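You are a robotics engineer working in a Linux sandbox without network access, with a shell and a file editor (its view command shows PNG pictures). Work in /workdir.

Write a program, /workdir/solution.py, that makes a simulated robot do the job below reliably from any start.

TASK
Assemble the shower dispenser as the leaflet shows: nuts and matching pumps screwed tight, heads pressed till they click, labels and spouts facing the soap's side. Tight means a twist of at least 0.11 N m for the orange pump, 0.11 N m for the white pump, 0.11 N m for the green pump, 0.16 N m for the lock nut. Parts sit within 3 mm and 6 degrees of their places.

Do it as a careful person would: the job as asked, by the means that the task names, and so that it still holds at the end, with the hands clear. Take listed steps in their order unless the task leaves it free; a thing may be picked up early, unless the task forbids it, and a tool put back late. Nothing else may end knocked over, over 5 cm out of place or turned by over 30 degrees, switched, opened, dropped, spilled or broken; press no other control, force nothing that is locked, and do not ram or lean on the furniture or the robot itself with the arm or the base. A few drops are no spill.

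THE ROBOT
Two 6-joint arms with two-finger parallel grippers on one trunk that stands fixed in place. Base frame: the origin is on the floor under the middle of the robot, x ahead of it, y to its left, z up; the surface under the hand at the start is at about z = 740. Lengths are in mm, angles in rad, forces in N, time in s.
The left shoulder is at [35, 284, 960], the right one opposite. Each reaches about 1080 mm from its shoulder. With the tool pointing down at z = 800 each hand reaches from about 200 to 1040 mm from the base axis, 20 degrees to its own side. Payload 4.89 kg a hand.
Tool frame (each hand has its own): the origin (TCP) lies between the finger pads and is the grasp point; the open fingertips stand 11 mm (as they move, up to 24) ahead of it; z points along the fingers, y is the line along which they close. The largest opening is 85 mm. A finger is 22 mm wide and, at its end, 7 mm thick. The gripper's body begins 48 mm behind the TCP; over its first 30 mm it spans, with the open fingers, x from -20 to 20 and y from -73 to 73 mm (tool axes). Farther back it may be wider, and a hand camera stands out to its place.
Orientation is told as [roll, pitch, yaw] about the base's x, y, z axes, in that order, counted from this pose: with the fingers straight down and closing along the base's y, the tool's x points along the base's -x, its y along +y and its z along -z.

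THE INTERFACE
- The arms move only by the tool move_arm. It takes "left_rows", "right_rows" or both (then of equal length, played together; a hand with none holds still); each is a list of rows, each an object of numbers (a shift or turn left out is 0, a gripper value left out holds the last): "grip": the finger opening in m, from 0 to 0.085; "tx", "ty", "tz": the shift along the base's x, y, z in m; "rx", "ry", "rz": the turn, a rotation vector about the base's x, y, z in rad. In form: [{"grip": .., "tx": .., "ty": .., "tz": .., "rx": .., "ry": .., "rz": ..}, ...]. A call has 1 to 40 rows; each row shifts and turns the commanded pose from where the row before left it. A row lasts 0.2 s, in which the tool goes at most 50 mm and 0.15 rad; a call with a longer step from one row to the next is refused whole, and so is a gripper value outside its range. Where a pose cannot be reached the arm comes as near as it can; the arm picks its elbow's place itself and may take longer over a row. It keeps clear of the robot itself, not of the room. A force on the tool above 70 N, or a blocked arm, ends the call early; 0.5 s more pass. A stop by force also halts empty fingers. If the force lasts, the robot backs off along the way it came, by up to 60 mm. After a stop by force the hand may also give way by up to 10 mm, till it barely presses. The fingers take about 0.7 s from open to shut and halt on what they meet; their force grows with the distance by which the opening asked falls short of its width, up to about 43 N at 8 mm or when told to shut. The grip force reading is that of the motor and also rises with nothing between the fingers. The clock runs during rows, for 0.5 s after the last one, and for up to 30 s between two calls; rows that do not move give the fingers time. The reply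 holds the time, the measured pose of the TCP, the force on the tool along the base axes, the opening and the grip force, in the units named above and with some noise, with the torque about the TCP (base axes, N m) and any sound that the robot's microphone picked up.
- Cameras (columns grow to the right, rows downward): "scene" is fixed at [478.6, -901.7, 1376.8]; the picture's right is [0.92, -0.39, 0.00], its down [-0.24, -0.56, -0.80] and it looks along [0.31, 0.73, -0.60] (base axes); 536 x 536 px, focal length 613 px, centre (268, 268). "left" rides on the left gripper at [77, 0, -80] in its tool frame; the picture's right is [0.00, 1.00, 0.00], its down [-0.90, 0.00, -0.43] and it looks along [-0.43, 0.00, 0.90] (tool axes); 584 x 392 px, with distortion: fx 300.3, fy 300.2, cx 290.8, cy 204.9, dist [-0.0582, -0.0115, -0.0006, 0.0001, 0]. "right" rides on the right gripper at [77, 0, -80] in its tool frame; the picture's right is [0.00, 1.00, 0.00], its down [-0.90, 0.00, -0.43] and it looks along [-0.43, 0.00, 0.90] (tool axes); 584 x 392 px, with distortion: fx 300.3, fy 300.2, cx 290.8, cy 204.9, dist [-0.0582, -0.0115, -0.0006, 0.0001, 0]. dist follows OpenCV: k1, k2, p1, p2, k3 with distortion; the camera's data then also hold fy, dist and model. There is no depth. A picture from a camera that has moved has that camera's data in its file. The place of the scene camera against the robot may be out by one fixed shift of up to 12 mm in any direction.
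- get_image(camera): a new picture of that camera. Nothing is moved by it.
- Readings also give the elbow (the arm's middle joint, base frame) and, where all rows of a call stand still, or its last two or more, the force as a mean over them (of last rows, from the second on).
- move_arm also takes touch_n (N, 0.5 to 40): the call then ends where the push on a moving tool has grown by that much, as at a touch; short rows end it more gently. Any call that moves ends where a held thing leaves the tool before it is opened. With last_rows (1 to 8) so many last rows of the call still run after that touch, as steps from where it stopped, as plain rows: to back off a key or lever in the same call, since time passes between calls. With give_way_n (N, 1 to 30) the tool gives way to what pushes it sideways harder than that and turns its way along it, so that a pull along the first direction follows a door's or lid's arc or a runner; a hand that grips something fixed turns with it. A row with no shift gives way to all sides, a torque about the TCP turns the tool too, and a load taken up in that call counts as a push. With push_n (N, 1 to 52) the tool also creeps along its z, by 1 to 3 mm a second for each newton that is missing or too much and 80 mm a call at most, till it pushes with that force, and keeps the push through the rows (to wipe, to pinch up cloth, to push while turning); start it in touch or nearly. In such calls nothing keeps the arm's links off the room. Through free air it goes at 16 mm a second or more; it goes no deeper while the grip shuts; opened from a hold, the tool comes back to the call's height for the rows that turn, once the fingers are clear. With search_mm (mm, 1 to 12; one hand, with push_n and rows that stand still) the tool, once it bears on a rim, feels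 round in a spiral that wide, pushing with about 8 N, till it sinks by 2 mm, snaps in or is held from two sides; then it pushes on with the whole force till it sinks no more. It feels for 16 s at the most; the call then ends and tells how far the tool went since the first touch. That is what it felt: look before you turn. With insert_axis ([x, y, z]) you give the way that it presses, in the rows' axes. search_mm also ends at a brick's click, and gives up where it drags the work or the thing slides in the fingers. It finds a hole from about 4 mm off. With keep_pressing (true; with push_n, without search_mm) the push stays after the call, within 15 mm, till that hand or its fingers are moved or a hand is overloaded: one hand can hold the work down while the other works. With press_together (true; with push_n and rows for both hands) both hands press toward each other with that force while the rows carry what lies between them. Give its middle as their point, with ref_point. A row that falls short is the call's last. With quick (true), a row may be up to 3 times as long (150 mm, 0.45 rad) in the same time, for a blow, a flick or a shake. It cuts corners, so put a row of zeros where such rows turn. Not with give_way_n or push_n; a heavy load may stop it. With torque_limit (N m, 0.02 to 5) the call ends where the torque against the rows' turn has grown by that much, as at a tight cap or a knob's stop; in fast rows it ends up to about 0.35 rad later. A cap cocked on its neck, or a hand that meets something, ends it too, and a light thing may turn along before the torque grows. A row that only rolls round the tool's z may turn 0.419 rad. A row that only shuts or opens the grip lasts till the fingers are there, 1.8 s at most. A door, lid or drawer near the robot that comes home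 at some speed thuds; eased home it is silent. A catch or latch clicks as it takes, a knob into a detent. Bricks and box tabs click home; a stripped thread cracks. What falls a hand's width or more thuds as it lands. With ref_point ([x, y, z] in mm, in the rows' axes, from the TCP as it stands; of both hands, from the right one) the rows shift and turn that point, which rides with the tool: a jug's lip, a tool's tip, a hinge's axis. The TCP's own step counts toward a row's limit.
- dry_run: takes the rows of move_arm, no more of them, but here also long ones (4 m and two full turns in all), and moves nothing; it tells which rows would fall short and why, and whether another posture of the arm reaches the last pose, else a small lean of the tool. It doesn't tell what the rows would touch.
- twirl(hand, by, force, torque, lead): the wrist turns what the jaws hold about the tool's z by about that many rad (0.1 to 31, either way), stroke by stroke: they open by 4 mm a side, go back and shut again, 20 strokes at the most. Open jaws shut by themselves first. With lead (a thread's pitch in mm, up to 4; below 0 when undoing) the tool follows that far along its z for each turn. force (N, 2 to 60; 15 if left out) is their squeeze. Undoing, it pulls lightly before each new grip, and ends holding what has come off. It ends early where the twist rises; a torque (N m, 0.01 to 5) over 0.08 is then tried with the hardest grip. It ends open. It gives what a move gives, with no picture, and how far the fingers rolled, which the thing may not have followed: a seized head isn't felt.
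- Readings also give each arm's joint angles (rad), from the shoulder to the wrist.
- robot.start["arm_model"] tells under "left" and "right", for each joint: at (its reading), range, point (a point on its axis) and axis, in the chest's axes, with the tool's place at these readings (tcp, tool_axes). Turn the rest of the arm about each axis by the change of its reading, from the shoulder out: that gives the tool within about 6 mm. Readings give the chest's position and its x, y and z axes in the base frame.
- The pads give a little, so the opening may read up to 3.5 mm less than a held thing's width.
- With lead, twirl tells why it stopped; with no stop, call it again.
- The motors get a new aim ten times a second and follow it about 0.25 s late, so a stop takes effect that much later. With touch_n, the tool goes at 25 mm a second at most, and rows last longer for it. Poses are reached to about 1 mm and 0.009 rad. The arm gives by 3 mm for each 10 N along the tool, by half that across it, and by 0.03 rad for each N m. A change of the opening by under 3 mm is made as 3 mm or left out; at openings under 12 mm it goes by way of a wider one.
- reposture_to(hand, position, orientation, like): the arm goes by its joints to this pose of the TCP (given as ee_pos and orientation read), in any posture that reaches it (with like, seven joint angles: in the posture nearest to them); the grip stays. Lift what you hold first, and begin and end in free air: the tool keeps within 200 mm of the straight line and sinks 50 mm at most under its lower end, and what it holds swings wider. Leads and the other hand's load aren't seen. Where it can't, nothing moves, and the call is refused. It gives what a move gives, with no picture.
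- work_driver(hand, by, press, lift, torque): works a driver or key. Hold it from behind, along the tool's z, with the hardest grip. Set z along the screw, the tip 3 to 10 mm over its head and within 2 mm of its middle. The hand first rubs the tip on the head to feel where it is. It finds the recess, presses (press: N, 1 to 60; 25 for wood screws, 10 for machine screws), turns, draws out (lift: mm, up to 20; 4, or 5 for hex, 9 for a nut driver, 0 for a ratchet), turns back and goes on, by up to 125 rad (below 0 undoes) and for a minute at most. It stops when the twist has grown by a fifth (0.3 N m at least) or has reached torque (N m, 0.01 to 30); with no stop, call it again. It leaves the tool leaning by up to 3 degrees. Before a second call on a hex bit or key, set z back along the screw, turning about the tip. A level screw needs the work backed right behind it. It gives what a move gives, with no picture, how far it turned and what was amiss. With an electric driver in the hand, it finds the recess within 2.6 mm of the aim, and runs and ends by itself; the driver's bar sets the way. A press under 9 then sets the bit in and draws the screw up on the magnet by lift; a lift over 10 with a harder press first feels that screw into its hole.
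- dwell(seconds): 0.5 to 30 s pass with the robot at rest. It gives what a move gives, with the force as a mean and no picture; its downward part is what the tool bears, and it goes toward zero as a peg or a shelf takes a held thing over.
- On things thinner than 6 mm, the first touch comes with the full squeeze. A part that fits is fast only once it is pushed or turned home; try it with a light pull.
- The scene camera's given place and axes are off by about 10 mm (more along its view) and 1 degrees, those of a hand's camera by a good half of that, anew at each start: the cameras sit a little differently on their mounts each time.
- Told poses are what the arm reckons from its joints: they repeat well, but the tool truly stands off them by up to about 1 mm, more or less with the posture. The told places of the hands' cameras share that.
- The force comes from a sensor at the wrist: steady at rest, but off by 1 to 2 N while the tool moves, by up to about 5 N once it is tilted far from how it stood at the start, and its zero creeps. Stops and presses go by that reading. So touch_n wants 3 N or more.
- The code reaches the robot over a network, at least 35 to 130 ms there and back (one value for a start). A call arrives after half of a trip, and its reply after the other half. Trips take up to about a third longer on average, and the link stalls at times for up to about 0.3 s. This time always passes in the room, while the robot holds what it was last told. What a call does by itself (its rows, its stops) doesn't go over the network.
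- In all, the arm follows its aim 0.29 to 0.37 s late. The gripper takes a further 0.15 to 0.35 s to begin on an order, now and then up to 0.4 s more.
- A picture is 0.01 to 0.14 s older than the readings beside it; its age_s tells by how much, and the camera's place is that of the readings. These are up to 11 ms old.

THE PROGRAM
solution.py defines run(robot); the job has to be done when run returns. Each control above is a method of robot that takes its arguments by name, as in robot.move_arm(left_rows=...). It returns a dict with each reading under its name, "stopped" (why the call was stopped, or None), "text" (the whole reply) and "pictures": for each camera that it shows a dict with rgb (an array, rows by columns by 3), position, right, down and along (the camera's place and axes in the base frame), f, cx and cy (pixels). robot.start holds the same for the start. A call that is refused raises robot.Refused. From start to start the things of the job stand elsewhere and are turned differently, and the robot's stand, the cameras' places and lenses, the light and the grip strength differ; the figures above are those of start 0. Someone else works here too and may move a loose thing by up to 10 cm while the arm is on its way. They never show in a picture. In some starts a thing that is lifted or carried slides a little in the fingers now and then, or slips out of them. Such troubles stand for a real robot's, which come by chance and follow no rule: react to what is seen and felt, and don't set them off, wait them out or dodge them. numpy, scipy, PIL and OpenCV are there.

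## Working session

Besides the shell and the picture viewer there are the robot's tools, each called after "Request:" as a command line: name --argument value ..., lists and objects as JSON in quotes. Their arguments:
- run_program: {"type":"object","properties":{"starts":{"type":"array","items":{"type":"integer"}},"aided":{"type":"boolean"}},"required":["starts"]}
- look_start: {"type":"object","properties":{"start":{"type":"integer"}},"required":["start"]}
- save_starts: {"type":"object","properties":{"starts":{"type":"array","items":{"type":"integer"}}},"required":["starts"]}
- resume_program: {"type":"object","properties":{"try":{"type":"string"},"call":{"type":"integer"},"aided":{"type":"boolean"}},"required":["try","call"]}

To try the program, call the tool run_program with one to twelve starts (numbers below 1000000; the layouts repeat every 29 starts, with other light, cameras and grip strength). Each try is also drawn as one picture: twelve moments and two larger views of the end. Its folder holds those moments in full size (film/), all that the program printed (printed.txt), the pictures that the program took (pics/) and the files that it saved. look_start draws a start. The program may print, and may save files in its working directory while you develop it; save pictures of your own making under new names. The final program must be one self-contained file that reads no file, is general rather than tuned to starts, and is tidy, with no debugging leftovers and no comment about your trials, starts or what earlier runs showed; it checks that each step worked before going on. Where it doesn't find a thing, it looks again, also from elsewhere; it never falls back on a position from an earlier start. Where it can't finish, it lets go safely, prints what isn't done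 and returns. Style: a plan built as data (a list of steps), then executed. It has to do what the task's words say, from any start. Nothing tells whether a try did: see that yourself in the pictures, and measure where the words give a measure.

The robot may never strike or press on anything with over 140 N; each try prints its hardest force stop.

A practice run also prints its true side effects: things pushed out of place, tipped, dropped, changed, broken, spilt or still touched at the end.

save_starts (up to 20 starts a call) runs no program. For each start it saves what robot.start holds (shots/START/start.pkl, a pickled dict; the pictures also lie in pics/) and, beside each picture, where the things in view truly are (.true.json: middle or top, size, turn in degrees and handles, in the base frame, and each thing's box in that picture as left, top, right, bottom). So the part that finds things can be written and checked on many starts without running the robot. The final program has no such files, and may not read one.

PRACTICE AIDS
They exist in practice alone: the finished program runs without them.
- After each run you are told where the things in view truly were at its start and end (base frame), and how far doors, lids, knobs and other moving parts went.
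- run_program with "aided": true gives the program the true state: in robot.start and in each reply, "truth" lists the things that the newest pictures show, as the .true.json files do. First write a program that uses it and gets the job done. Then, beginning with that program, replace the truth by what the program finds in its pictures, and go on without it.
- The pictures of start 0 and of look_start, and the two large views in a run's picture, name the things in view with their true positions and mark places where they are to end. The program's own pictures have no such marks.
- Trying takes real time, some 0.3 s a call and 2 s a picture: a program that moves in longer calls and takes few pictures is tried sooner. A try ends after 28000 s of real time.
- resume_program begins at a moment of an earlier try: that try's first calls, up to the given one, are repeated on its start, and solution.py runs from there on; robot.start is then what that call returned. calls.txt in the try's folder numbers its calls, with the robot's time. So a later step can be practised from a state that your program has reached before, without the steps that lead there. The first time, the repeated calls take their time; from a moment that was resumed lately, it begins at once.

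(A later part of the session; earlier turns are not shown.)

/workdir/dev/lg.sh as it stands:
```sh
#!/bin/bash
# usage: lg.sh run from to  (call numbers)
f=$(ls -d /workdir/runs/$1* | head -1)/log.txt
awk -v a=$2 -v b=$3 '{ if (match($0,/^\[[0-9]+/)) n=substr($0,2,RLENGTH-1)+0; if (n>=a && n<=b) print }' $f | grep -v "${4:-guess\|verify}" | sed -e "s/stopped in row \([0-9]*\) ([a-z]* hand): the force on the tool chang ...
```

Request:
run_program --starts '[175,182,183,184,185,186,189,190,193,194,196,198]'

```text
start 175: the program ran to its end; ended at 1663 s after 712 calls; force stops 0; side effects: none; picture: runs/027_start175/film.png
truly, at the start (base frame, mm): shower rack middle [763.0, -115.0, 803.0], turned -90.0 degrees; shampoo bottle middle [862.0, -357.0, 803.0], turned 35.0 degrees; conditioner bottle middle [919.0, -225.0, 803.0], turned -27.0 degrees; body wash bottle middle [761.0, -556.0, 803.0], turned 69.0 degrees; lock bar middle [645.0, 75.0, 754.0], turned -93.0 degrees; teal soap dish middle [805.0, 235.0, 748.0], turned -142.0 degrees; pink soap middle [904.0, -115.0, 751.0], turned 70.0 degrees; orange pump middle [750.0, -426.0, 754.0], turned 178.0 degrees; pump head middle [724.0, 139.0, 750.0], turned 21.0 degrees; white pump middle [672.0, -142.0, 754.0], turned 23.0 degrees; pump head middle [887.0, -5.0, 750.0], turned 147.0 degrees; green pump middle [882.0, -529.0, 754.0], turned 38.0 degrees; pump head middle [900.0, 161.0, 750.0], turned -63.0 degrees; lock nut middle [835.0, 103.0, 747.0], turned -55.0 degrees; lock nut middle [628.0, -103.0, 747.0], turned 31.0 degrees; bar rest middle [645.0, 75.0, 746.0], turned -93.0 degrees
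truly, at the end (base frame, mm): shower rack middle [763.0, -115.0, 803.0], turned -90.0 degrees; shampoo bottle middle [794.0, -42.0, 809.0], turned -90.0 degrees; conditioner bottle middle [794.0, -114.0, 809.0], turned -90.0 degrees; body wash bottle middle [761.0, -556.0, 803.0], turned 69.0 degrees; lock bar middle [645.0, 75.0, 754.0], turned -93.0 degrees; teal soap dish middle [805.0, 235.0, 748.0], turned -142.0 degrees; pink soap middle [904.0, -115.0, 751.0], turned 70.0 degrees; orange pump middle [750.0, -426.0, 754.0], turned 178.0 degrees; pump head middle [724.0, 139.0, 750.0], turned 21.0 degrees; white pump middle [672.0, -142.0, 754.0], turned 23.0 degrees; pump head middle [887.0, -5.0, 750.0], turned 147.0 degrees; green pump middle [882.0, -529.0, 754.0], turned 38.0 degrees; pump head middle [900.0, 161.0, 750.0], turned -63.0 degrees; lock nut middle [835.0, 103.0, 747.0], turned -55.0 degrees; lock nut middle [628.0, -103.0, 747.0], turned 31.0 degrees
[110] Mishap: the white bottle does not go in
[211] Mishap: no white bottle or no rack is in sight
[261] Mishap: there is no room for the hand
[361] Mishap: no white bottle or no rack is in sight
[461] Mishap: no white bottle or no rack is in sight
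[561] Mishap: no white bottle or no rack is in sight
[661] Mishap: no white bottle or no rack is in sight
[711] Mishap: there is no room for the hand
[711] Giving up (too many mishaps). Not done: lay the white bottle at x = 0 mm of the rack; lay the green bottle at x = 72 mm of the rack; lay the bar at x = 0 mm of the rack; draw the white bottle at x = 0 mm of the rack; screw the nut at x = -126 mm of the rack; screw the nut at x = 126 mm of the rack; screw the orange pump at x = -72 mm of the rack; screw the white pump at x = 0 mm of the rack; screw the green pump at x = 72 mm of the rack; press the head at x = -72 mm of the rack; press the head at x = 0 mm of the rack; press the head at x = 72 mm of the rack; lay the dish at x = 0 mm of the rack; lay the soap at x = 0 mm of the rack
calls 712, real 2088s, cpu 297s

start 182: the program ran to its end; ended at 1565 s after 429 calls; force stops 0; side effects: none; picture: runs/027_start182/film.png
truly, at the start (base frame, mm): shower rack middle [774.0, -102.0, 803.0], turned -91.0 degrees; shampoo bottle middle [775.0, -449.0, 803.0], turned -30.0 degrees; conditioner bottle middle [767.0, -558.0, 803.0], turned 124.0 degrees; body wash bottle middle [896.0, -423.0, 803.0], turned 35.0 degrees; lock bar middle [642.0, 112.0, 754.0], turned -92.0 degrees; teal soap dish middle [798.0, 168.0, 748.0], turned -75.0 degrees; pink soap middle [895.0, 103.0, 751.0], turned -90.0 degrees; orange pump middle [700.0, -558.0, 754.0], turned 136.0 degrees; pump head middle [943.0, 247.0, 750.0], turned 16.0 degrees; white pump middle [595.0, -510.0, 754.0], turned -178.0 degrees; pump head middle [901.0, -84.0, 750.0], turned 150.0 degrees; green pump middle [853.0, -528.0, 754.0], turned 71.0 degrees; pump head middle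 [718.0, 240.0, 750.0], turned -162.0 degrees; lock nut middle [899.0, -271.0, 747.0], turned 168.0 degrees; lock nut middle [819.0, -309.0, 747.0], turned -87.0 degrees; bar rest middle [642.0, 112.0, 746.0], turned -92.0 degrees
truly, at the end (base frame, mm): shower rack middle [774.0, -102.0, 803.0], turned -91.0 degrees; shampoo bottle middle [807.0, -32.0, 809.0], turned -90.0 degrees; conditioner bottle middle [806.0, -102.0, 809.0], turned -91.0 degrees; body wash bottle middle [805.0, -175.0, 809.0], turned -91.0 degrees; lock bar middle [806.0, -103.0, 849.0], turned -91.0 degrees; teal soap dish middle [739.0, -103.0, 754.0], turned -91.0 degrees; pink soap middle [742.0, -102.0, 761.0], turned -90.0 degrees; orange pump middle [807.0, -32.0, 844.0], turned 59.0 degrees; pump head middle [796.0, -175.0, 894.0], turned -92.0 degrees; white pump middle [806.0, -102.0, 844.0], turned 50.0 degrees; pump head middle [797.0, -102.0, 894.0], turned -91.0 degrees; green pump middle [805.0, -175.0, 844.0], turned 148.0 degrees; pump head middle [798.0, -32.0, 894.0], turned -89.0 degrees; lock nut middle [808.0, 23.0, 858.0], turned 178.0 degrees; lock nut middle [804.0, -229.0, 858.0], turned -139.0 degrees; pump holder middle [659.0, -419.0, 777.0], turned -83.0 degrees
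calls 429, real 2410s, cpu 71s

start 183: the program ran to its end; ended at 1696 s after 746 calls; force stops 0; side effects: none; picture: runs/027_start183/film.png
truly, at the start (base frame, mm): shower rack middle [776.0, -3.0, 803.0], turned -90.0 degrees; shampoo bottle middle [882.0, -308.0, 803.0], turned 163.0 degrees; conditioner bottle middle [754.0, -477.0, 803.0], turned -142.0 degrees; body wash bottle middle [933.0, -115.0, 803.0], turned 30.0 degrees; lock bar middle [662.0, 229.0, 754.0], turned -92.0 degrees; teal soap dish middle [799.0, 236.0, 748.0], turned 161.0 degrees; pink soap middle [912.0, 181.0, 751.0], turned -90.0 degrees; orange pump middle [882.0, -410.0, 754.0], turned 54.0 degrees; pump head middle [647.0, 16.0, 750.0], turned -145.0 degrees; white pump middle [737.0, -216.0, 754.0], turned 132.0 degrees; pump head middle [941.0, 64.0, 750.0], turned -16.0 degrees; green pump middle [722.0, -265.0, 754.0], turned -31.0 degrees; pump head middle [850.0, 354.0, 750.0], turned -171.0 degrees; lock nut middle [812.0, -215.0, 747.0], turned 137.0 degrees; lock nut middle [637.0, -66.0, 747.0], turned 63.0 degrees; pump holder middle [675.0, -273.0, 777.0], turned -73.0 degrees
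truly, at the end (base frame, mm): shower rack middle [776.0, -3.0, 803.0], turned -90.0 degrees; shampoo bottle middle [808.0, 70.0, 809.0], turned -90.0 degrees; conditioner bottle middle [808.0, -3.0, 809.0], turned -90.0 degrees; body wash bottle middle [808.0, -75.0, 809.0], turned -90.0 degrees; lock bar middle [749.0, 39.0, 755.0], turned -86.0 degrees; teal soap dish middle [799.0, 236.0, 748.0], turned 161.0 degrees; pink soap middle [912.0, 181.0, 751.0], turned -90.0 degrees; orange pump middle [882.0, -410.0, 754.0], turned 54.0 degrees; pump head middle [647.0, 16.0, 750.0], turned -145.0 degrees; white pump middle [737.0, -216.0, 754.0], turned 132.0 degrees; pump head middle [941.0, 64.0, 750.0], turned -16.0 degrees; green pump middle [722.0, -265.0, 754.0], turned -31.0 degrees; pump head middle [850.0, 354.0, 750.0], turned -171.0 degrees; lock nut middle [812.0, -215.0, 747.0], turned 137.0 degrees; lock nut middle [637.0, -66.0, 747.0], turned 63.0 degrees
[125] Mishap: the bar does not go in
[194] Mishap: stopped in row 7 (right hand): the held thing left the tool; the commanded pose is now the measured one
[295] Mishap: there is no room for the hand
[395] Mishap: no bar or no rack is in sight
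[495] Mishap: no bar or no rack is in sight
[545] Mishap: there is no room for the hand
[645] Mishap: there is no room for the hand
[745] Mishap: there is no room for the hand
[745] Giving up (too many mishaps). Not done: lay the bar at x = 0 mm of the rack; draw the white bottle at x = 0 mm of the rack; screw the nut at x = -126 mm of the rack; screw the nut at x = 126 mm of the rack; screw the orange pump at x = -72 mm of the rack; screw the white pump at x = 0 mm of the rack; screw the green pump at x = 72 mm of the rack; press the head at x = -72 mm of the rack; press the head at x = 0 mm of the rack; press the head at x = 72 mm of the rack; lay the dish at x = 0 mm of the rack; lay the soap at x = 0 mm of the rack
calls 746, real 2110s, cpu 249s

start 184: the program ran to its end; ended at 3322 s after 1301 calls; force stops 0; side effects: none; picture: runs/027_start184/film.png
truly, at the start (base frame, mm): shower rack middle [763.0, -15.0, 803.0], turned -90.0 degrees; shampoo bottle middle [902.0, -198.0, 803.0], turned 88.0 degrees; conditioner bottle middle [903.0, -298.0, 803.0], turned -7.0 degrees; body wash bottle middle [824.0, -227.0, 803.0], turned 158.0 degrees; lock bar middle [650.0, 219.0, 754.0], turned -87.0 degrees; teal soap dish middle [911.0, 244.0, 748.0], turned -62.0 degrees; pink soap middle [815.0, 198.0, 751.0], turned -78.0 degrees; orange pump middle [589.0, -165.0, 754.0], turned 147.0 degrees; pump head middle [809.0, 306.0, 750.0], turned -42.0 degrees; white pump middle [641.0, 6.0, 754.0], turned 7.0 degrees; pump head middle [892.0, -28.0, 750.0], turned -111.0 degrees; green pump middle [770.0, -457.0, 754.0], turned -75.0 degrees; pump head middle [927.0, 32.0, 750.0], turned -50.0 degrees; lock nut middle [944.0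, -102.0, 747.0], turned 119.0 degrees; lock nut middle [647.0, -72.0, 747.0], turned -102.0 degrees; pump holder middle [668.0, -285.0, 777.0], turned -82.0 degrees
truly, at the end (base frame, mm): shower rack middle [762.0, -15.0, 803.0], turned -90.0 degrees; shampoo bottle middle [796.0, 57.0, 809.0], turned -91.0 degrees; conditioner bottle middle [794.0, -15.0, 809.0], turned -91.0 degrees; body wash bottle middle [794.0, -87.0, 809.0], turned -90.0 degrees; lock bar middle [795.0, -16.0, 849.0], turned -90.0 degrees; teal soap dish middle [728.0, -15.0, 754.0], turned -91.0 degrees; pink soap middle [727.0, -16.0, 761.0], turned 90.0 degrees; orange pump middle [796.0, 57.0, 844.0], turned 64.0 degrees; pump head middle [787.0, 58.0, 894.0], turned -95.0 degrees; white pump middle [794.0, -15.0, 844.0], turned -118.0 degrees; pump head middle [785.0, -15.0, 894.0], turned -91.0 degrees; green pump middle [794.0, -87.0, 844.0], turned -120.0 degrees; pump head middle [785.0, -87.0, 894.0], turned -91.0 degrees; lock nut middle [794.0, -141.0, 858.0], turned 68.0 degrees; lock nut middle [795.0, 111.0, 858.0], turned -95.0 degrees
[109] Mishap: the green bottle does not sit right
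[231] Mishap: the green bottle does not sit right
[369] Mishap: the bar does not go in
[817] Mishap: the head does not sit right
[945] Mishap: the head does not sit right
[1168] Mishap: there is no room for the hand
calls 1301, real 4324s, cpu 232s

start 185: the program ran to its end; ended at 2537 s after 972 calls; force stops 0; side effects: none; picture: runs/027_start185/film.png
truly, at the start (base frame, mm): shower rack middle [767.0, -64.0, 803.0], turned -91.0 degrees; shampoo bottle middle [908.0, -179.0, 803.0], turned 135.0 degrees; conditioner bottle middle [732.0, -508.0, 803.0], turned -22.0 degrees; body wash bottle middle [854.0, -489.0, 803.0], turned -113.0 degrees; lock bar middle [659.0, 151.0, 754.0], turned -88.0 degrees; teal soap dish middle [888.0, 254.0, 748.0], turned 31.0 degrees; pink soap middle [836.0, 158.0, 751.0], turned 9.0 degrees; orange pump middle [633.0, -306.0, 755.0], turned -155.0 degrees; pump head middle [921.0, 95.0, 750.0], turned 73.0 degrees; white pump middle [900.0, -324.0, 754.0], turned 175.0 degrees; pump head middle [915.0, -43.0, 750.0], turned -31.0 degrees; green pump middle [648.0, -385.0, 754.0], turned -155.0 degrees; pump head middle [745.0, 252.0, 750.0], turned -53.0 degrees; lock nut middle [733.0, 153.0, 747.0], turned 175.0 degrees; lock nut middle [652.0, -505.0, 747.0], turned 150.0 degrees; bar rest middle [659.0, 151.0, 746.0], turned -88.0 degrees
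truly, at the end (base frame, mm): shower rack middle [767.0, -64.0, 803.0], turned -91.0 degrees; shampoo bottle middle [800.0, 8.0, 809.0], turned -90.0 degrees; conditioner bottle middle [798.0, -64.0, 809.0], turned -92.0 degrees; body wash bottle middle [797.0, -136.0, 809.0], turned -90.0 degrees; lock bar middle [799.0, -64.0, 849.0], turned -91.0 degrees; teal soap dish middle [733.0, -63.0, 754.0], turned 89.0 degrees; pink soap middle [732.0, -63.0, 761.0], turned 90.0 degrees; orange pump middle [800.0, 8.0, 844.0], turned -15.0 degrees; pump head middle [789.0, -63.0, 894.0], turned -91.0 degrees; white pump middle [798.0, -64.0, 844.0], turned 162.0 degrees; pump head middle [788.0, -136.0, 894.0], turned -90.0 degrees; green pump middle [797.0, -136.0, 844.0], turned 15.0 degrees; pump head middle [791.0, 8.0, 894.0], turned -92.0 degrees; lock nut middle [800.0, 62.0, 858.0], turned 133.0 degrees; lock nut middle [797.0, -190.0, 858.0], turned 162.0 degrees
[229] Mishap: the white pump is not where it was
[288] Mishap: the fingers met something on their way round the white pump
[346] Mishap: the fingers met something on their way round the white pump
[619] Mishap: the soap does not sit right
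[671] Mishap: there is no room for the hand
[721] Mishap: there is no room for the hand
[771] Mishap: there is no room for the hand
[821] Mishap: there is no room for the hand
[871] Mishap: there is no room for the hand
[921] Mishap: there is no room for the hand
[971] Mishap: there is no room for the hand
[971] Giving up (too many mishaps). Not done: lay the soap at x = 0 mm of the rack
calls 972, real 3172s, cpu 113s

start 186: the program ran to its end; ended at 1539 s after 445 calls; force stops 0; side effects: none; picture: runs/027_start186/film.png
truly, at the start (base frame, mm): shower rack middle [770.0, -102.0, 803.0], turned -92.0 degrees; shampoo bottle middle [794.0, -335.0, 803.0], turned -49.0 degrees; conditioner bottle middle [690.0, -548.0, 803.0], turned 36.0 degrees; body wash bottle middle [826.0, -423.0, 803.0], turned 68.0 degrees; lock bar middle [652.0, 120.0, 754.0], turned -92.0 degrees; teal soap dish middle [884.0, 233.0, 748.0], turned -3.0 degrees; pink soap middle [785.0, 134.0, 751.0], turned -123.0 degrees; orange pump middle [874.0, -150.0, 754.0], turned 52.0 degrees; pump head middle [901.0, 141.0, 750.0], turned 91.0 degrees; white pump middle [889.0, -505.0, 754.0], turned -7.0 degrees; pump head middle [850.0, 155.0, 750.0], turned 174.0 degrees; green pump middle [659.0, -95.0, 754.0], turned -53.0 degrees; pump head middle [898.0, 54.0, 750.0], turned 29.0 degrees; lock nut middle [880.0, -274.0, 747.0], turned -156.0 degrees; lock nut middle [918.0, -456.0, 747.0], turned 123.0 degrees; pump holder middle [695.0, -395.0, 777.0], turned -90.0 degrees
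truly, at the end (base frame, mm): shower rack middle [770.0, -102.0, 803.0], turned -92.0 degrees; shampoo bottle middle [804.0, -30.0, 809.0], turned -92.0 degrees; conditioner bottle middle [802.0, -102.0, 809.0], turned -93.0 degrees; body wash bottle middle [800.0, -174.0, 809.0], turned -92.0 degrees; lock bar middle [802.0, -102.0, 849.0], turned -92.0 degrees; teal soap dish middle [736.0, -100.0, 754.0], turned -92.0 degrees; pink soap middle [736.0, -100.0, 761.0], turned -92.0 degrees; orange pump middle [804.0, -30.0, 844.0], turned 108.0 degrees; pump head middle [795.0, -30.0, 894.0], turned -92.0 degrees; white pump middle [802.0, -102.0, 844.0], turned -103.0 degrees; pump head middle [791.0, -173.0, 894.0], turned -92.0 degrees; green pump middle [800.0, -174.0, 844.0], turned -166.0 degrees; pump head middle [793.0, -102.0, 894.0], turned -92.0 degrees; lock nut middle [797.0, -229.0, 858.0], turned 155.0 degrees; lock nut middle [806.0, 23.0, 858.0], turned 72.0 degrees
calls 445, real 2244s, cpu 74s

start 189: the program ran to its end; ended at 1810 s after 769 calls; force stops 0; side effects: none; picture: runs/027_start189/film.png
truly, at the start (base frame, mm): shower rack middle [763.0, -165.0, 803.0], turned -90.0 degrees; shampoo bottle middle [641.0, -232.0, 803.0], turned 15.0 degrees; conditioner bottle middle [929.0, -525.0, 803.0], turned 26.0 degrees; body wash bottle middle [829.0, -387.0, 803.0], turned 88.0 degrees; lock bar middle [664.0, 57.0, 754.0], turned -89.0 degrees; teal soap dish middle [791.0, 48.0, 748.0], turned -80.0 degrees; pink soap middle [919.0, -211.0, 751.0], turned -10.0 degrees; orange pump middle [890.0, -295.0, 754.0], turned 0.0 degrees; pump head middle [913.0, 9.0, 750.0], turned 142.0 degrees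; white pump middle [889.0, -398.0, 754.0], turned 108.0 degrees; pump head middle [905.0, -100.0, 750.0], turned 104.0 degrees; green pump middle [721.0, -420.0, 754.0], turned -99.0 degrees; pump head middle [827.0, 174.0, 750.0], turned 75.0 degrees; lock nut middle [650.0, -161.0, 747.0], turned 53.0 degrees; lock nut middle [624.0, -114.0, 747.0], turned 95.0 degrees; bar rest middle [664.0, 57.0, 746.0], turned -89.0 degrees
truly, at the end (base frame, mm): shower rack middle [763.0, -165.0, 803.0], turned -90.0 degrees; shampoo bottle middle [731.0, -169.0, 809.0], turned -95.0 degrees; conditioner bottle middle [929.0, -525.0, 803.0], turned 26.0 degrees; body wash bottle middle [829.0, -387.0, 803.0], turned 88.0 degrees; lock bar middle [664.0, 57.0, 754.0], turned -89.0 degrees; teal soap dish middle [791.0, 48.0, 748.0], turned -80.0 degrees; pink soap middle [919.0, -211.0, 751.0], turned -10.0 degrees; orange pump middle [890.0, -295.0, 754.0], turned 0.0 degrees; pump head middle [913.0, 9.0, 750.0], turned 142.0 degrees; white pump middle [889.0, -398.0, 754.0], turned 108.0 degrees; pump head middle [905.0, -100.0, 750.0], turned 104.0 degrees; green pump middle [721.0, -420.0, 754.0], turned -99.0 degrees; pump head middle [827.0, 174.0, 750.0], turned 75.0 degrees; lock nut middle [650.0, -161.0, 747.0], turned 53.0 degrees; lock nut middle [624.0, -114.0, 747.0], turned 95.0 degrees; pump holder middle [682.0, -493.0, 777.0], turned -76.0 degrees
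[66] Mishap: stopped in row 10 (left hand): the held thing left the tool; the commanded pose is now the measured one
[168] Mishap: no orange bottle or no rack is in sight
[268] Mishap: no orange bottle or no rack is in sight
[368] Mishap: there is no room for the hand
[468] Mishap: no orange bottle or no rack is in sight
[568] Mishap: no orange bottle or no rack is in sight
[668] Mishap: no orange bottle or no rack is in sight
[768] Mishap: no orange bottle or no rack is in sight
[768] Giving up (too many mishaps). Not done: lay the orange bottle at x = -72 mm of the rack; lay the white bottle at x = 0 mm of the rack; lay the green bottle at x = 72 mm of the rack; lay the bar at x = 0 mm of the rack; draw the white bottle at x = 0 mm of the rack; screw the nut at x = -126 mm of the rack; screw the nut at x = 126 mm of the rack; screw the orange pump at x = -72 mm of the rack; screw the white pump at x = 0 mm of the rack; screw the green pump at x = 72 mm of the rack; press the head at x = -72 mm of the rack; press the head at x = 0 mm of the rack; press the head at x = 72 mm of the rack; lay the dish at x = 0 mm of the rack; lay the soap at x = 0 mm of the rack
calls 769, real 2250s, cpu 380s

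start 190: the program ran to its end; ended at 1599 s after 499 calls; force stops 0; side effects: none; picture: runs/027_start190/film.png
truly, at the start (base frame, mm): shower rack middle [777.0, -68.0, 803.0], turned -87.0 degrees; shampoo bottle middle [930.0, 8.0, 803.0], turned -37.0 degrees; conditioner bottle middle [837.0, -498.0, 803.0], turned 172.0 degrees; body wash bottle middle [889.0, -336.0, 803.0], turned -148.0 degrees; lock bar middle [659.0, 173.0, 754.0], turned -93.0 degrees; teal soap dish middle [798.0, 202.0, 748.0], turned 88.0 degrees; pink soap middle [938.0, 118.0, 751.0], turned -95.0 degrees; orange pump middle [670.0, -465.0, 754.0], turned 32.0 degrees; pump head middle [949.0, 254.0, 750.0], turned 150.0 degrees; white pump middle [797.0, -430.0, 754.0], turned 147.0 degrees; pump head middle [887.0, 291.0, 750.0], turned -177.0 degrees; green pump middle [625.0, -278.0, 754.0], turned -23.0 degrees; pump head middle [766.0, 290.0, 750.0], turned -40.0 degrees; lock nut middle [677.0, -499.0, 747.0], turned 153.0 degrees; lock nut middle [949.0, -205.0, 747.0], turned 74.0 degrees; bar rest middle [659.0, 173.0, 746.0], turned -93.0 degrees
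truly, at the end (base frame, mm): shower rack middle [777.0, -68.0, 803.0], turned -87.0 degrees; shampoo bottle middle [804.0, 6.0, 809.0], turned -86.0 degrees; conditioner bottle middle [809.0, -66.0, 809.0], turned -88.0 degrees; body wash bottle middle [813.0, -138.0, 809.0], turned -88.0 degrees; lock bar middle [809.0, -66.0, 849.0], turned -87.0 degrees; teal soap dish middle [742.0, -69.0, 754.0], turned 93.0 degrees; pink soap middle [743.0, -72.0, 761.0], turned -87.0 degrees; orange pump middle [804.0, 6.0, 844.0], turned 15.0 degrees; pump head middle [804.0, -138.0, 894.0], turned -88.0 degrees; white pump middle [809.0, -66.0, 844.0], turned 65.0 degrees; pump head middle [800.0, -66.0, 895.0], turned -87.0 degrees; green pump middle [813.0, -138.0, 844.0], turned 87.0 degrees; pump head middle [795.0, 5.0, 894.0], turned -87.0 degrees; lock nut middle [802.0, 60.0, 858.0], turned 160.0 degrees; lock nut middle [816.0, -192.0, 858.0], turned 26.0 degrees
calls 499, real 2377s, cpu 81s

start 193: the program ran to its end; ended at 2117 s after 748 calls; force stops 0; side effects: none; picture: runs/027_start193/film.png
truly, at the start (base frame, mm): shower rack middle [769.0, -145.0, 803.0], turned -90.0 degrees; shampoo bottle middle [913.0, -165.0, 803.0], turned 10.0 degrees; conditioner bottle middle [746.0, -638.0, 803.0], turned 85.0 degrees; body wash bottle middle [928.0, -275.0, 803.0], turned -61.0 degrees; lock bar middle [670.0, 57.0, 754.0], turned -90.0 degrees; teal soap dish middle [796.0, 146.0, 748.0], turned 1.0 degrees; pink soap middle [748.0, 59.0, 751.0], turned 82.0 degrees; orange pump middle [617.0, -522.0, 754.0], turned 72.0 degrees; pump head middle [632.0, -222.0, 750.0], turned 68.0 degrees; white pump middle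 [661.0, -279.0, 754.0], turned 51.0 degrees; pump head middle [615.0, -47.0, 750.0], turned -10.0 degrees; green pump middle [857.0, -411.0, 754.0], turned -64.0 degrees; pump head middle [877.0, 37.0, 750.0], turned 50.0 degrees; lock nut middle [842.0, -518.0, 747.0], turned -165.0 degrees; lock nut middle [779.0, -500.0, 747.0], turned 0.0 degrees; pump holder middle [699.0, -424.0, 777.0], turned -90.0 degrees
truly, at the end (base frame, mm): shower rack middle [769.0, -144.0, 803.0], turned -90.0 degrees; shampoo bottle middle [802.0, -73.0, 809.0], turned -91.0 degrees; conditioner bottle middle [801.0, -145.0, 809.0], turned -90.0 degrees; body wash bottle middle [801.0, -217.0, 809.0], turned -90.0 degrees; lock bar middle [802.0, -145.0, 849.0], turned -90.0 degrees; teal soap dish middle [736.0, -144.0, 754.0], turned 90.0 degrees; pink soap middle [733.0, -144.0, 761.0], turned 90.0 degrees; orange pump middle [802.0, -73.0, 844.0], turned 16.0 degrees; pump head middle [792.0, -145.0, 894.0], turned -90.0 degrees; white pump middle [801.0, -145.0, 844.0], turned 68.0 degrees; pump head middle [793.0, -73.0, 894.0], turned -90.0 degrees; green pump middle [801.0, -217.0, 844.0], turned -150.0 degrees; pump head middle [792.0, -217.0, 894.0], turned -92.0 degrees; lock nut middle [802.0, -19.0, 858.0], turned -158.0 degrees; lock nut middle [800.0, -271.0, 858.0], turned -49.0 degrees
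[395] Mishap: the soap does not sit right
[447] Mishap: there is no room for the hand
[497] Mishap: there is no room for the hand
[547] Mishap: there is no room for the hand
[597] Mishap: there is no room for the hand
[647] Mishap: there is no room for the hand
[697] Mishap: there is no room for the hand
[747] Mishap: there is no room for the hand
[747] Giving up (too many mishaps). Not done: lay the soap at x = 0 mm of the rack
calls 748, real 2763s, cpu 89s

start 194: the program ran to its end; ended at 1629 s after 473 calls; force stops 0; side effects: none; picture: runs/027_start194/film.png
truly, at the start (base frame, mm): shower rack middle [773.0, -94.0, 803.0], turned -88.0 degrees; shampoo bottle middle [747.0, -545.0, 803.0], turned 95.0 degrees; conditioner bottle middle [929.0, -177.0, 803.0], turned -137.0 degrees; body wash bottle middle [913.0, -304.0, 803.0], turned -104.0 degrees; lock bar middle [647.0, 123.0, 754.0], turned -88.0 degrees; teal soap dish middle [913.0, 67.0, 748.0], turned -14.0 degrees; pink soap middle [900.0, 212.0, 751.0], turned 13.0 degrees; orange pump middle [629.0, -410.0, 754.0], turned 72.0 degrees; pump head middle [732.0, 148.0, 750.0], turned 175.0 degrees; white pump middle [734.0, -329.0, 754.0], turned 178.0 degrees; pump head middle [925.0, 144.0, 750.0], turned 139.0 degrees; green pump middle [642.0, -178.0, 754.0], turned -55.0 degrees; pump head middle [931.0, -53.0, 750.0], turned -145.0 degrees; lock nut middle [839.0, -389.0, 747.0], turned 164.0 degrees; lock nut middle [778.0, -388.0, 747.0], turned -148.0 degrees; bar rest middle [647.0, 123.0, 746.0], turned -88.0 degrees
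truly, at the end (base frame, mm): shower rack middle [773.0, -93.0, 803.0], turned -88.0 degrees; shampoo bottle middle [802.0, -20.0, 809.0], turned -87.0 degrees; conditioner bottle middle [804.0, -92.0, 809.0], turned -88.0 degrees; body wash bottle middle [807.0, -164.0, 809.0], turned -88.0 degrees; lock bar middle [805.0, -91.0, 849.0], turned -89.0 degrees; teal soap dish middle [739.0, -94.0, 754.0], turned 92.0 degrees; pink soap middle [738.0, -95.0, 761.0], turned 92.0 degrees; orange pump middle [802.0, -20.0, 844.0], turned 65.0 degrees; pump head middle [793.0, -20.0, 894.0], turned -87.0 degrees; white pump middle [804.0, -92.0, 844.0], turned -132.0 degrees; pump head middle [796.0, -93.0, 894.0], turned -88.0 degrees; green pump middle [807.0, -164.0, 844.0], turned -164.0 degrees; pump head middle [798.0, -164.0, 894.0], turned -87.0 degrees; lock nut middle [801.0, 34.0, 858.0], turned 174.0 degrees; lock nut middle [809.0, -218.0, 858.0], turned -139.0 degrees
calls 473, real 2438s, cpu 74s

start 196: the program ran to its end; ended at 2046 s after 819 calls; force stops 0; side effects: none; picture: runs/027_start196/film.png
truly, at the start (base frame, mm): shower rack middle [763.0, 35.0, 803.0], turned -90.0 degrees; shampoo bottle middle [875.0, -165.0, 803.0], turned -41.0 degrees; conditioner bottle middle [815.0, -273.0, 803.0], turned 167.0 degrees; body wash bottle middle [912.0, 84.0, 803.0], turned 168.0 degrees; lock bar middle [646.0, 213.0, 754.0], turned -86.0 degrees; teal soap dish middle [833.0, 348.0, 748.0], turned -93.0 degrees; pink soap middle [829.0, 259.0, 751.0], turned -8.0 degrees; orange pump middle [615.0, -233.0, 754.0], turned 147.0 degrees; pump head middle [909.0, 345.0, 750.0], turned 175.0 degrees; white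 pump middle [703.0, -380.0, 754.0], turned -6.0 degrees; pump head middle [670.0, 388.0, 750.0], turned -109.0 degrees; green pump middle [771.0, -409.0, 754.0], turned -11.0 degrees; pump head middle [740.0, 245.0, 750.0], turned 116.0 degrees; lock nut middle [888.0, 170.0, 747.0], turned -139.0 degrees; lock nut middle [913.0, -29.0, 747.0], turned -177.0 degrees; pump holder middle [678.0, -224.0, 777.0], turned -109.0 degrees
truly, at the end (base frame, mm): shower rack middle [763.0, 35.0, 803.0], turned -90.0 degrees; shampoo bottle middle [796.0, 106.0, 809.0], turned -91.0 degrees; conditioner bottle middle [795.0, 35.0, 809.0], turned -90.0 degrees; body wash bottle middle [795.0, -37.0, 809.0], turned -90.0 degrees; lock bar middle [752.0, 129.0, 764.0], turned -93.0 degrees; teal soap dish middle [833.0, 348.0, 748.0], turned -93.0 degrees; pink soap middle [829.0, 259.0, 751.0], turned -8.0 degrees; orange pump middle [615.0, -233.0, 754.0], turned 147.0 degrees; pump head middle [909.0, 345.0, 750.0], turned 175.0 degrees; white pump middle [703.0, -380.0, 754.0], turned -6.0 degrees; pump head middle [670.0, 388.0, 750.0], turned -109.0 degrees; green pump middle [771.0, -409.0, 754.0], turned -11.0 degrees; pump head middle [740.0, 245.0, 750.0], turned 116.0 degrees; lock nut middle [888.0, 170.0, 747.0], turned -139.0 degrees; lock nut middle [913.0, -29.0, 747.0], turned -177.0 degrees
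[117] Mishap: stopped in row 13 (right hand): the held thing left the tool; the commanded pose is now the measured one
[218] Mishap: no bar or no rack is in sight
[318] Mishap: no bar or no rack is in sight
[418] Mishap: no bar or no rack is in sight
[518] Mishap: no bar or no rack is in sight
[618] Mishap: no bar or no rack is in sight
[718] Mishap: no bar or no rack is in sight
[818] Mishap: no bar or no rack is in sight
[818] Giving up (too many mishaps). Not done: lay the bar at x = 0 mm of the rack; draw the white bottle at x = 0 mm of the rack; screw the nut at x = -126 mm of the rack; screw the nut at x = 126 mm of the rack; screw the orange pump at x = -72 mm of the rack; screw the white pump at x = 0 mm of the rack; screw the green pump at x = 72 mm of the rack; press the head at x = -72 mm of the rack; press the head at x = 0 mm of the rack; press the head at x = 72 mm of the rack; lay the dish at x = 0 mm of the rack; lay the soap at x = 0 mm of the rack
calls 819, real 2725s, cpu 594s

start 198: the program ran to its end; ended at 1688 s after 508 calls; force stops 0; side effects: none; picture: runs/027_start198/film.png
truly, at the start (base frame, mm): shower rack middle [763.0, 35.0, 803.0], turned -90.0 degrees; shampoo bottle middle [803.0, -162.0, 803.0], turned 152.0 degrees; conditioner bottle middle [858.0, -343.0, 803.0], turned -160.0 degrees; body wash bottle middle [793.0, -423.0, 803.0], turned -156.0 degrees; lock bar middle [664.0, 257.0, 754.0], turned -90.0 degrees; teal soap dish middle [900.0, 368.0, 748.0], turned -179.0 degrees; pink soap middle [854.0, 273.0, 751.0], turned -156.0 degrees; orange pump middle [932.0, -153.0, 754.0], turned -66.0 degrees; pump head middle [774.0, 340.0, 750.0], turned 81.0 degrees; white pump middle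 [920.0, -225.0, 754.0], turned -17.0 degrees; pump head middle [657.0, -67.0, 750.0], turned 177.0 degrees; green pump middle [609.0, -230.0, 754.0], turned -98.0 degrees; pump head middle [936.0, 87.0, 750.0], turned 118.0 degrees; lock nut middle [735.0, -198.0, 747.0], turned -148.0 degrees; lock nut middle [897.0, -3.0, 747.0], turned 133.0 degrees; pump holder middle [662.0, -253.0, 777.0], turned -91.0 degrees
truly, at the end (base frame, mm): shower rack middle [763.0, 35.0, 803.0], turned -90.0 degrees; shampoo bottle middle [796.0, 106.0, 809.0], turned -90.0 degrees; conditioner bottle middle [795.0, 34.0, 809.0], turned -91.0 degrees; body wash bottle middle [795.0, -37.0, 809.0], turned -91.0 degrees; lock bar middle [795.0, 34.0, 849.0], turned -90.0 degrees; teal soap dish middle [728.0, 36.0, 754.0], turned 90.0 degrees; pink soap middle [728.0, 33.0, 761.0], turned -90.0 degrees; orange pump middle [796.0, 106.0, 844.0], turned -38.0 degrees; pump head middle [786.0, 34.0, 894.0], turned -90.0 degrees; white pump middle [795.0, 34.0, 844.0], turned -90.0 degrees; pump head middle [787.0, 106.0, 894.0], turned -89.0 degrees; green pump middle [795.0, -37.0, 844.0], turned -106.0 degrees; pump head middle [786.0, -37.0, 894.0], turned -90.0 degrees; lock nut middle [795.0, 161.0, 858.0], turned -149.0 degrees; lock nut middle [795.0, -91.0, 858.0], turned 17.0 degrees
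[292] Mishap: the green pump is not where it was
calls 508, real 2498s, cpu 85s
```

```bash
cd /workdir; echo ==175; W=190 dev/lg.sh 027_start175 85 212; echo ==183; W=190 dev/lg.sh 027_start183 108 196; echo == 189; W=190 dev/lg.sh 027_start189 50 170; echo == 196;  W=190 dev/lg.sh 027_start196 105 220
```

```text
==175
[85 208s] feel touch270.39 0.16 3.2 ] [-0.1 -0.1 -1.8]
[85 208s] lowered [0.26 0.15 0.2 ]
[90 217s] measure rack 2 [ 0.1 -0.06 0. ] [0. 0. 0.] 0.9
[90 217s] inspect orange bottle 2 [-0.43 -0.03 0.12] [-0. -0. -0.01] 0.93
[90 217s] ===== lay lay the white bottle at x = 0 mm of the rack
[90 217s] take white bottle right tilts 0.0 0.0 width 47.4 to [ 795. -115. 746.]
[94 224s] measure white bottle 2 [ 0.03 -0.66 0. ] [0. 0. 0.01] 0.91
[96 228s] feel None [-0.11 0.21 0.66] [ 0. -0.4 -0.1]
[97 229s] gripped white bottle 46.1 [ 0. -0.4 1. ] [ 0.24 0.23 -0.66]
[101 237s] seen white bottle [ 0.22 -0.38 -0.51] [ 0. -0. -0.] 0.9 apart 0.21 
[103 241s] seen white bottle [-0.03 -0.3 -0.64] [ 0. -0. -0.] 0.89 apart 0.28 
[103 241s] measure rack 2 [-0.06 -0.04 0. ] [0. 0. 0.] 0.94
[105 244s] feel stopped in row 9 (right hand): the held thing left the tool; [ 0.39 0.08 54.5 ] [-0.1 -0.6 0. ]
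[105 244s] lowered [ 0.39 -0.06 51.5 ]
[106 263s] search [[1.7, -0.9, 0.4]] [-1.4 2.6 7.1]
[107 265s] feel touch3[ 0.4 -0.4 27.2] [-1.1 0.4 1.3]
[107 265s] lowered [ 2.29 -1.36 24.2 ]
[108 282s] search [[-0.6, 1.9, -0.1]] [-0.9 -4.3 9.4]
[109 283s] feel touch3[ 0.3 0. 27.1] [-0.9 -1.7 3.4]
[109 283s] lowered [ 2.19 0.24 24.1 ]
Mishap: the white bottle does not go in
[211 492s] found white bottle False
Mishap: no white bottle or no rack is in sight
==183
[111 262s] measure bar 2 [0.4 0.35 0. ] [0. 0. 0.] 0.94
[113 266s] feel None [-0.11 -0.41 -0.29] [ 0.2 -0.4 1. ]
[114 268s] gripped bar 40.0 [0.1 0. 0.7] [ 0.41 -0.01 0.29]
[118 274s] seen bar [-0.18 -0.02 0.18] [0. 0.01 0. ] 0.86 apart 0.16 
[120 277s] seen bar [-0.18 -0.14 -0.04] [0. 0. 0.] 0.89 apart 0.16 
[120 277s] measure rack 2 [ 2.51 -0.12 0. ] [ 0. 0. -0.] 0.62
[122 281s] feel touch9[-0.35 0.04 28.2 ] [ 0.2 -1.1 1.4]
[122 281s] lowered [-0.59 0.11 25.2 ]
[123 298s] search [[1.2, -0.3, -0.9]] [0.8 1.2 5.4]
[124 300s] feel touch3[ 0.1 -0.1 27.3] [ 0. -0.1 1.9]
[124 300s] lowered [ 1.21 0.11 24.3 ]
Mishap: the bar does not go in
[127 306s] seen bar [-0.28 0.3 -0.77] [-0. 0.02 -0. ] 0.92 apart 0.45 
[129 311s] feel touch8[ 0.11 -0.2 2.7 ] [ 0. -0.2 -0.4]
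[180 408s] take bar right tilts 0.0 0.0 width 39.6 to [808. -3. 846.]
[186 431s] measure bar 2 [0.51 0.29 0. ] [0. 0. 0.] 0.96
[188 435s] feel None [ 0.43 -0.55 0.31] [ 0.7 -0.5 0.5]
[189 436s] gripped bar 40.0 [ 0.7 -0.8 0.3] [ 0.53 -0.45 -0.31]
[193 442s] seen bar [ 0.58 -0.07 -0.23] [0. 0. 0.] 0.85 apart 0.27 
[194 444s] move_arm {} -> [807.0, -3.6, 940.4] [-0.002, 0.005, 1.564] 29.2 {'stopped': 'stopped in row 7 (right hand): the held thing left the tool; the commanded pose is now the measured on
Mishap: stopped in row 7 (right hand): the held thing left the tool; the commanded pose is now the measured one
== 189
[50 94s] found rack (([ 794.9, -165.1, 740. ]), -90)
[50 94s] found bar (([663.1, 56.4, 751.5]), 91)
[50 94s] found orange bottle (([ 641.2, -232.5, 740. ]), 15)
[50 94s] label orange bottle [ 1.28 0.03 0.01 -0. ]
[50 94s] found green bottle (([ 829.4, -387.6, 740. ]), -2)
[50 94s] label green bottle [0.02 0.82 0.04 0.03]
[50 94s] found white bottle (([ 929.6, -525.3, 740. ]), 26)
[53 137s] label white bottle [ 1.53 nan 0.02 -0.01]
[53 137s] found dish (([789.9, 47.9, 740. ]), 100)
[53 137s] found soap (([ 918.7, -210.9, 740. ]), 170)
[53 137s] found holder (([ 682.1, -493.1, 740. ]), 104)
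[53 137s] found head (([817.6, 175.7, 740. ]), 75)
[53 137s] found head (([906.2, 1.2, 740. ]), 142)
[53 137s] found head (([ 894.5, -102.7, 740. ]), 104)
[53 137s] found orange pump (([ 867.6, -294.6, 754.8]), -2)
[53 137s] found green pump (([ 724.7, -397.7, 754.7]), 82)
[53 137s] found nut (([ 623.6, -113.9, 740. ]), 0)
[53 137s] found nut (([ 649.6, -160.8, 740. ]), 0)
[53 137s] found white pump (([ 896.3, -420.1, 755.1]), -72)
[53 137s] ===== make_room
[53 137s] ===== lay lay the orange bottle at x = -72 mm of the rack
[53 137s] take orange bottle left tilts 0.0 0.0 width 47.4 to [795. -93. 746.]
[58 157s] measure orange bottle 2 [-1.52 0.14 0. ] [0. 0. 0.01] 0.96
[60 160s] feel None [ 0.32 -0.57 0.46] [-0.2 0.2 0. ]
[61 162s] gripped orange bottle 45.9 [0.6 0.3 1.4] [-0.04 -0.71 -0.86]
[65 169s] seen orange bottle [ 0.07 -1.23 2.64] [ 0. -0. -0.] 0.89 apart 1.36 SLID
[66 172s] move_arm {} -> [714.0, -183.0, 896.8] [-0.002, 0.002, -0.815] 37.3 {'stopped': 'stopped in row 10 (left hand): the held thing left the tool; the commanded pose is now the measured 
Mishap: stopped in row 10 (left hand): the held thing left the tool; the commanded pose is now the measured one
[168 385s] found orange bottle False
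Mishap: no orange bottle or no rack is in sight
== 196
[107 262s] measure rack 2 [ 0.05 -0.11 0. ] [ 0. 0. -0.] 0.87
[107 262s] inspect green bottle 2 [-0.52 0.47 0.42] [ 0. -0.01 0.01] 0.97
[107 262s] ===== lay lay the bar at x = 0 mm of the rack
[107 262s] take bar right tilts 0.0 0.0 width 39.6 to [795. 35. 846.]
[111 271s] measure bar 2 [-0.53 -0.51 0. ] [0. 0. 0.] 0.97
[113 275s] feel None [-0.05 0.38 -0.89] [-0.3 0. 0.5]
[114 276s] gripped bar 40.1 [-0.6 -0.2 1.1] [-0.38 0.02 0.69]
[117 281s] move_arm {} -> [781.7, 102.9, 935.6] [0.0, -0.007, 1.572] 30.0 {'heard': 'thud', 'stopped': 'stopped in row 13 (right hand): the held thing left the tool; the commanded pose is no
Mishap: stopped in row 13 (right hand): the held thing left the tool; the commanded pose is now the measured one
[218 502s] found bar False
[218 502s] found head False
Mishap: no bar or no rack is in sight
```

```bash
cd /workdir; python - <<'E'
import cv2,numpy as np
ims=[cv2.imread(f'/workdir/runs/027_start{s}/film.png')[600:1000,100:540] for s in (175,183,189,196)]
ims=[cv2.resize(cv2.imread(sorted(__import__('glob').glob(f'/workdir/runs/027_start{s}/film/*'))[-1]),(640,640)) for s in (175,183,189,196)]
cv2.imwrite('/workdir/pics/m.png',np.vstack([np.hstack(ims[:2]),np.hstack(ims[2:])]))
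E
```

```text
(no output)
```

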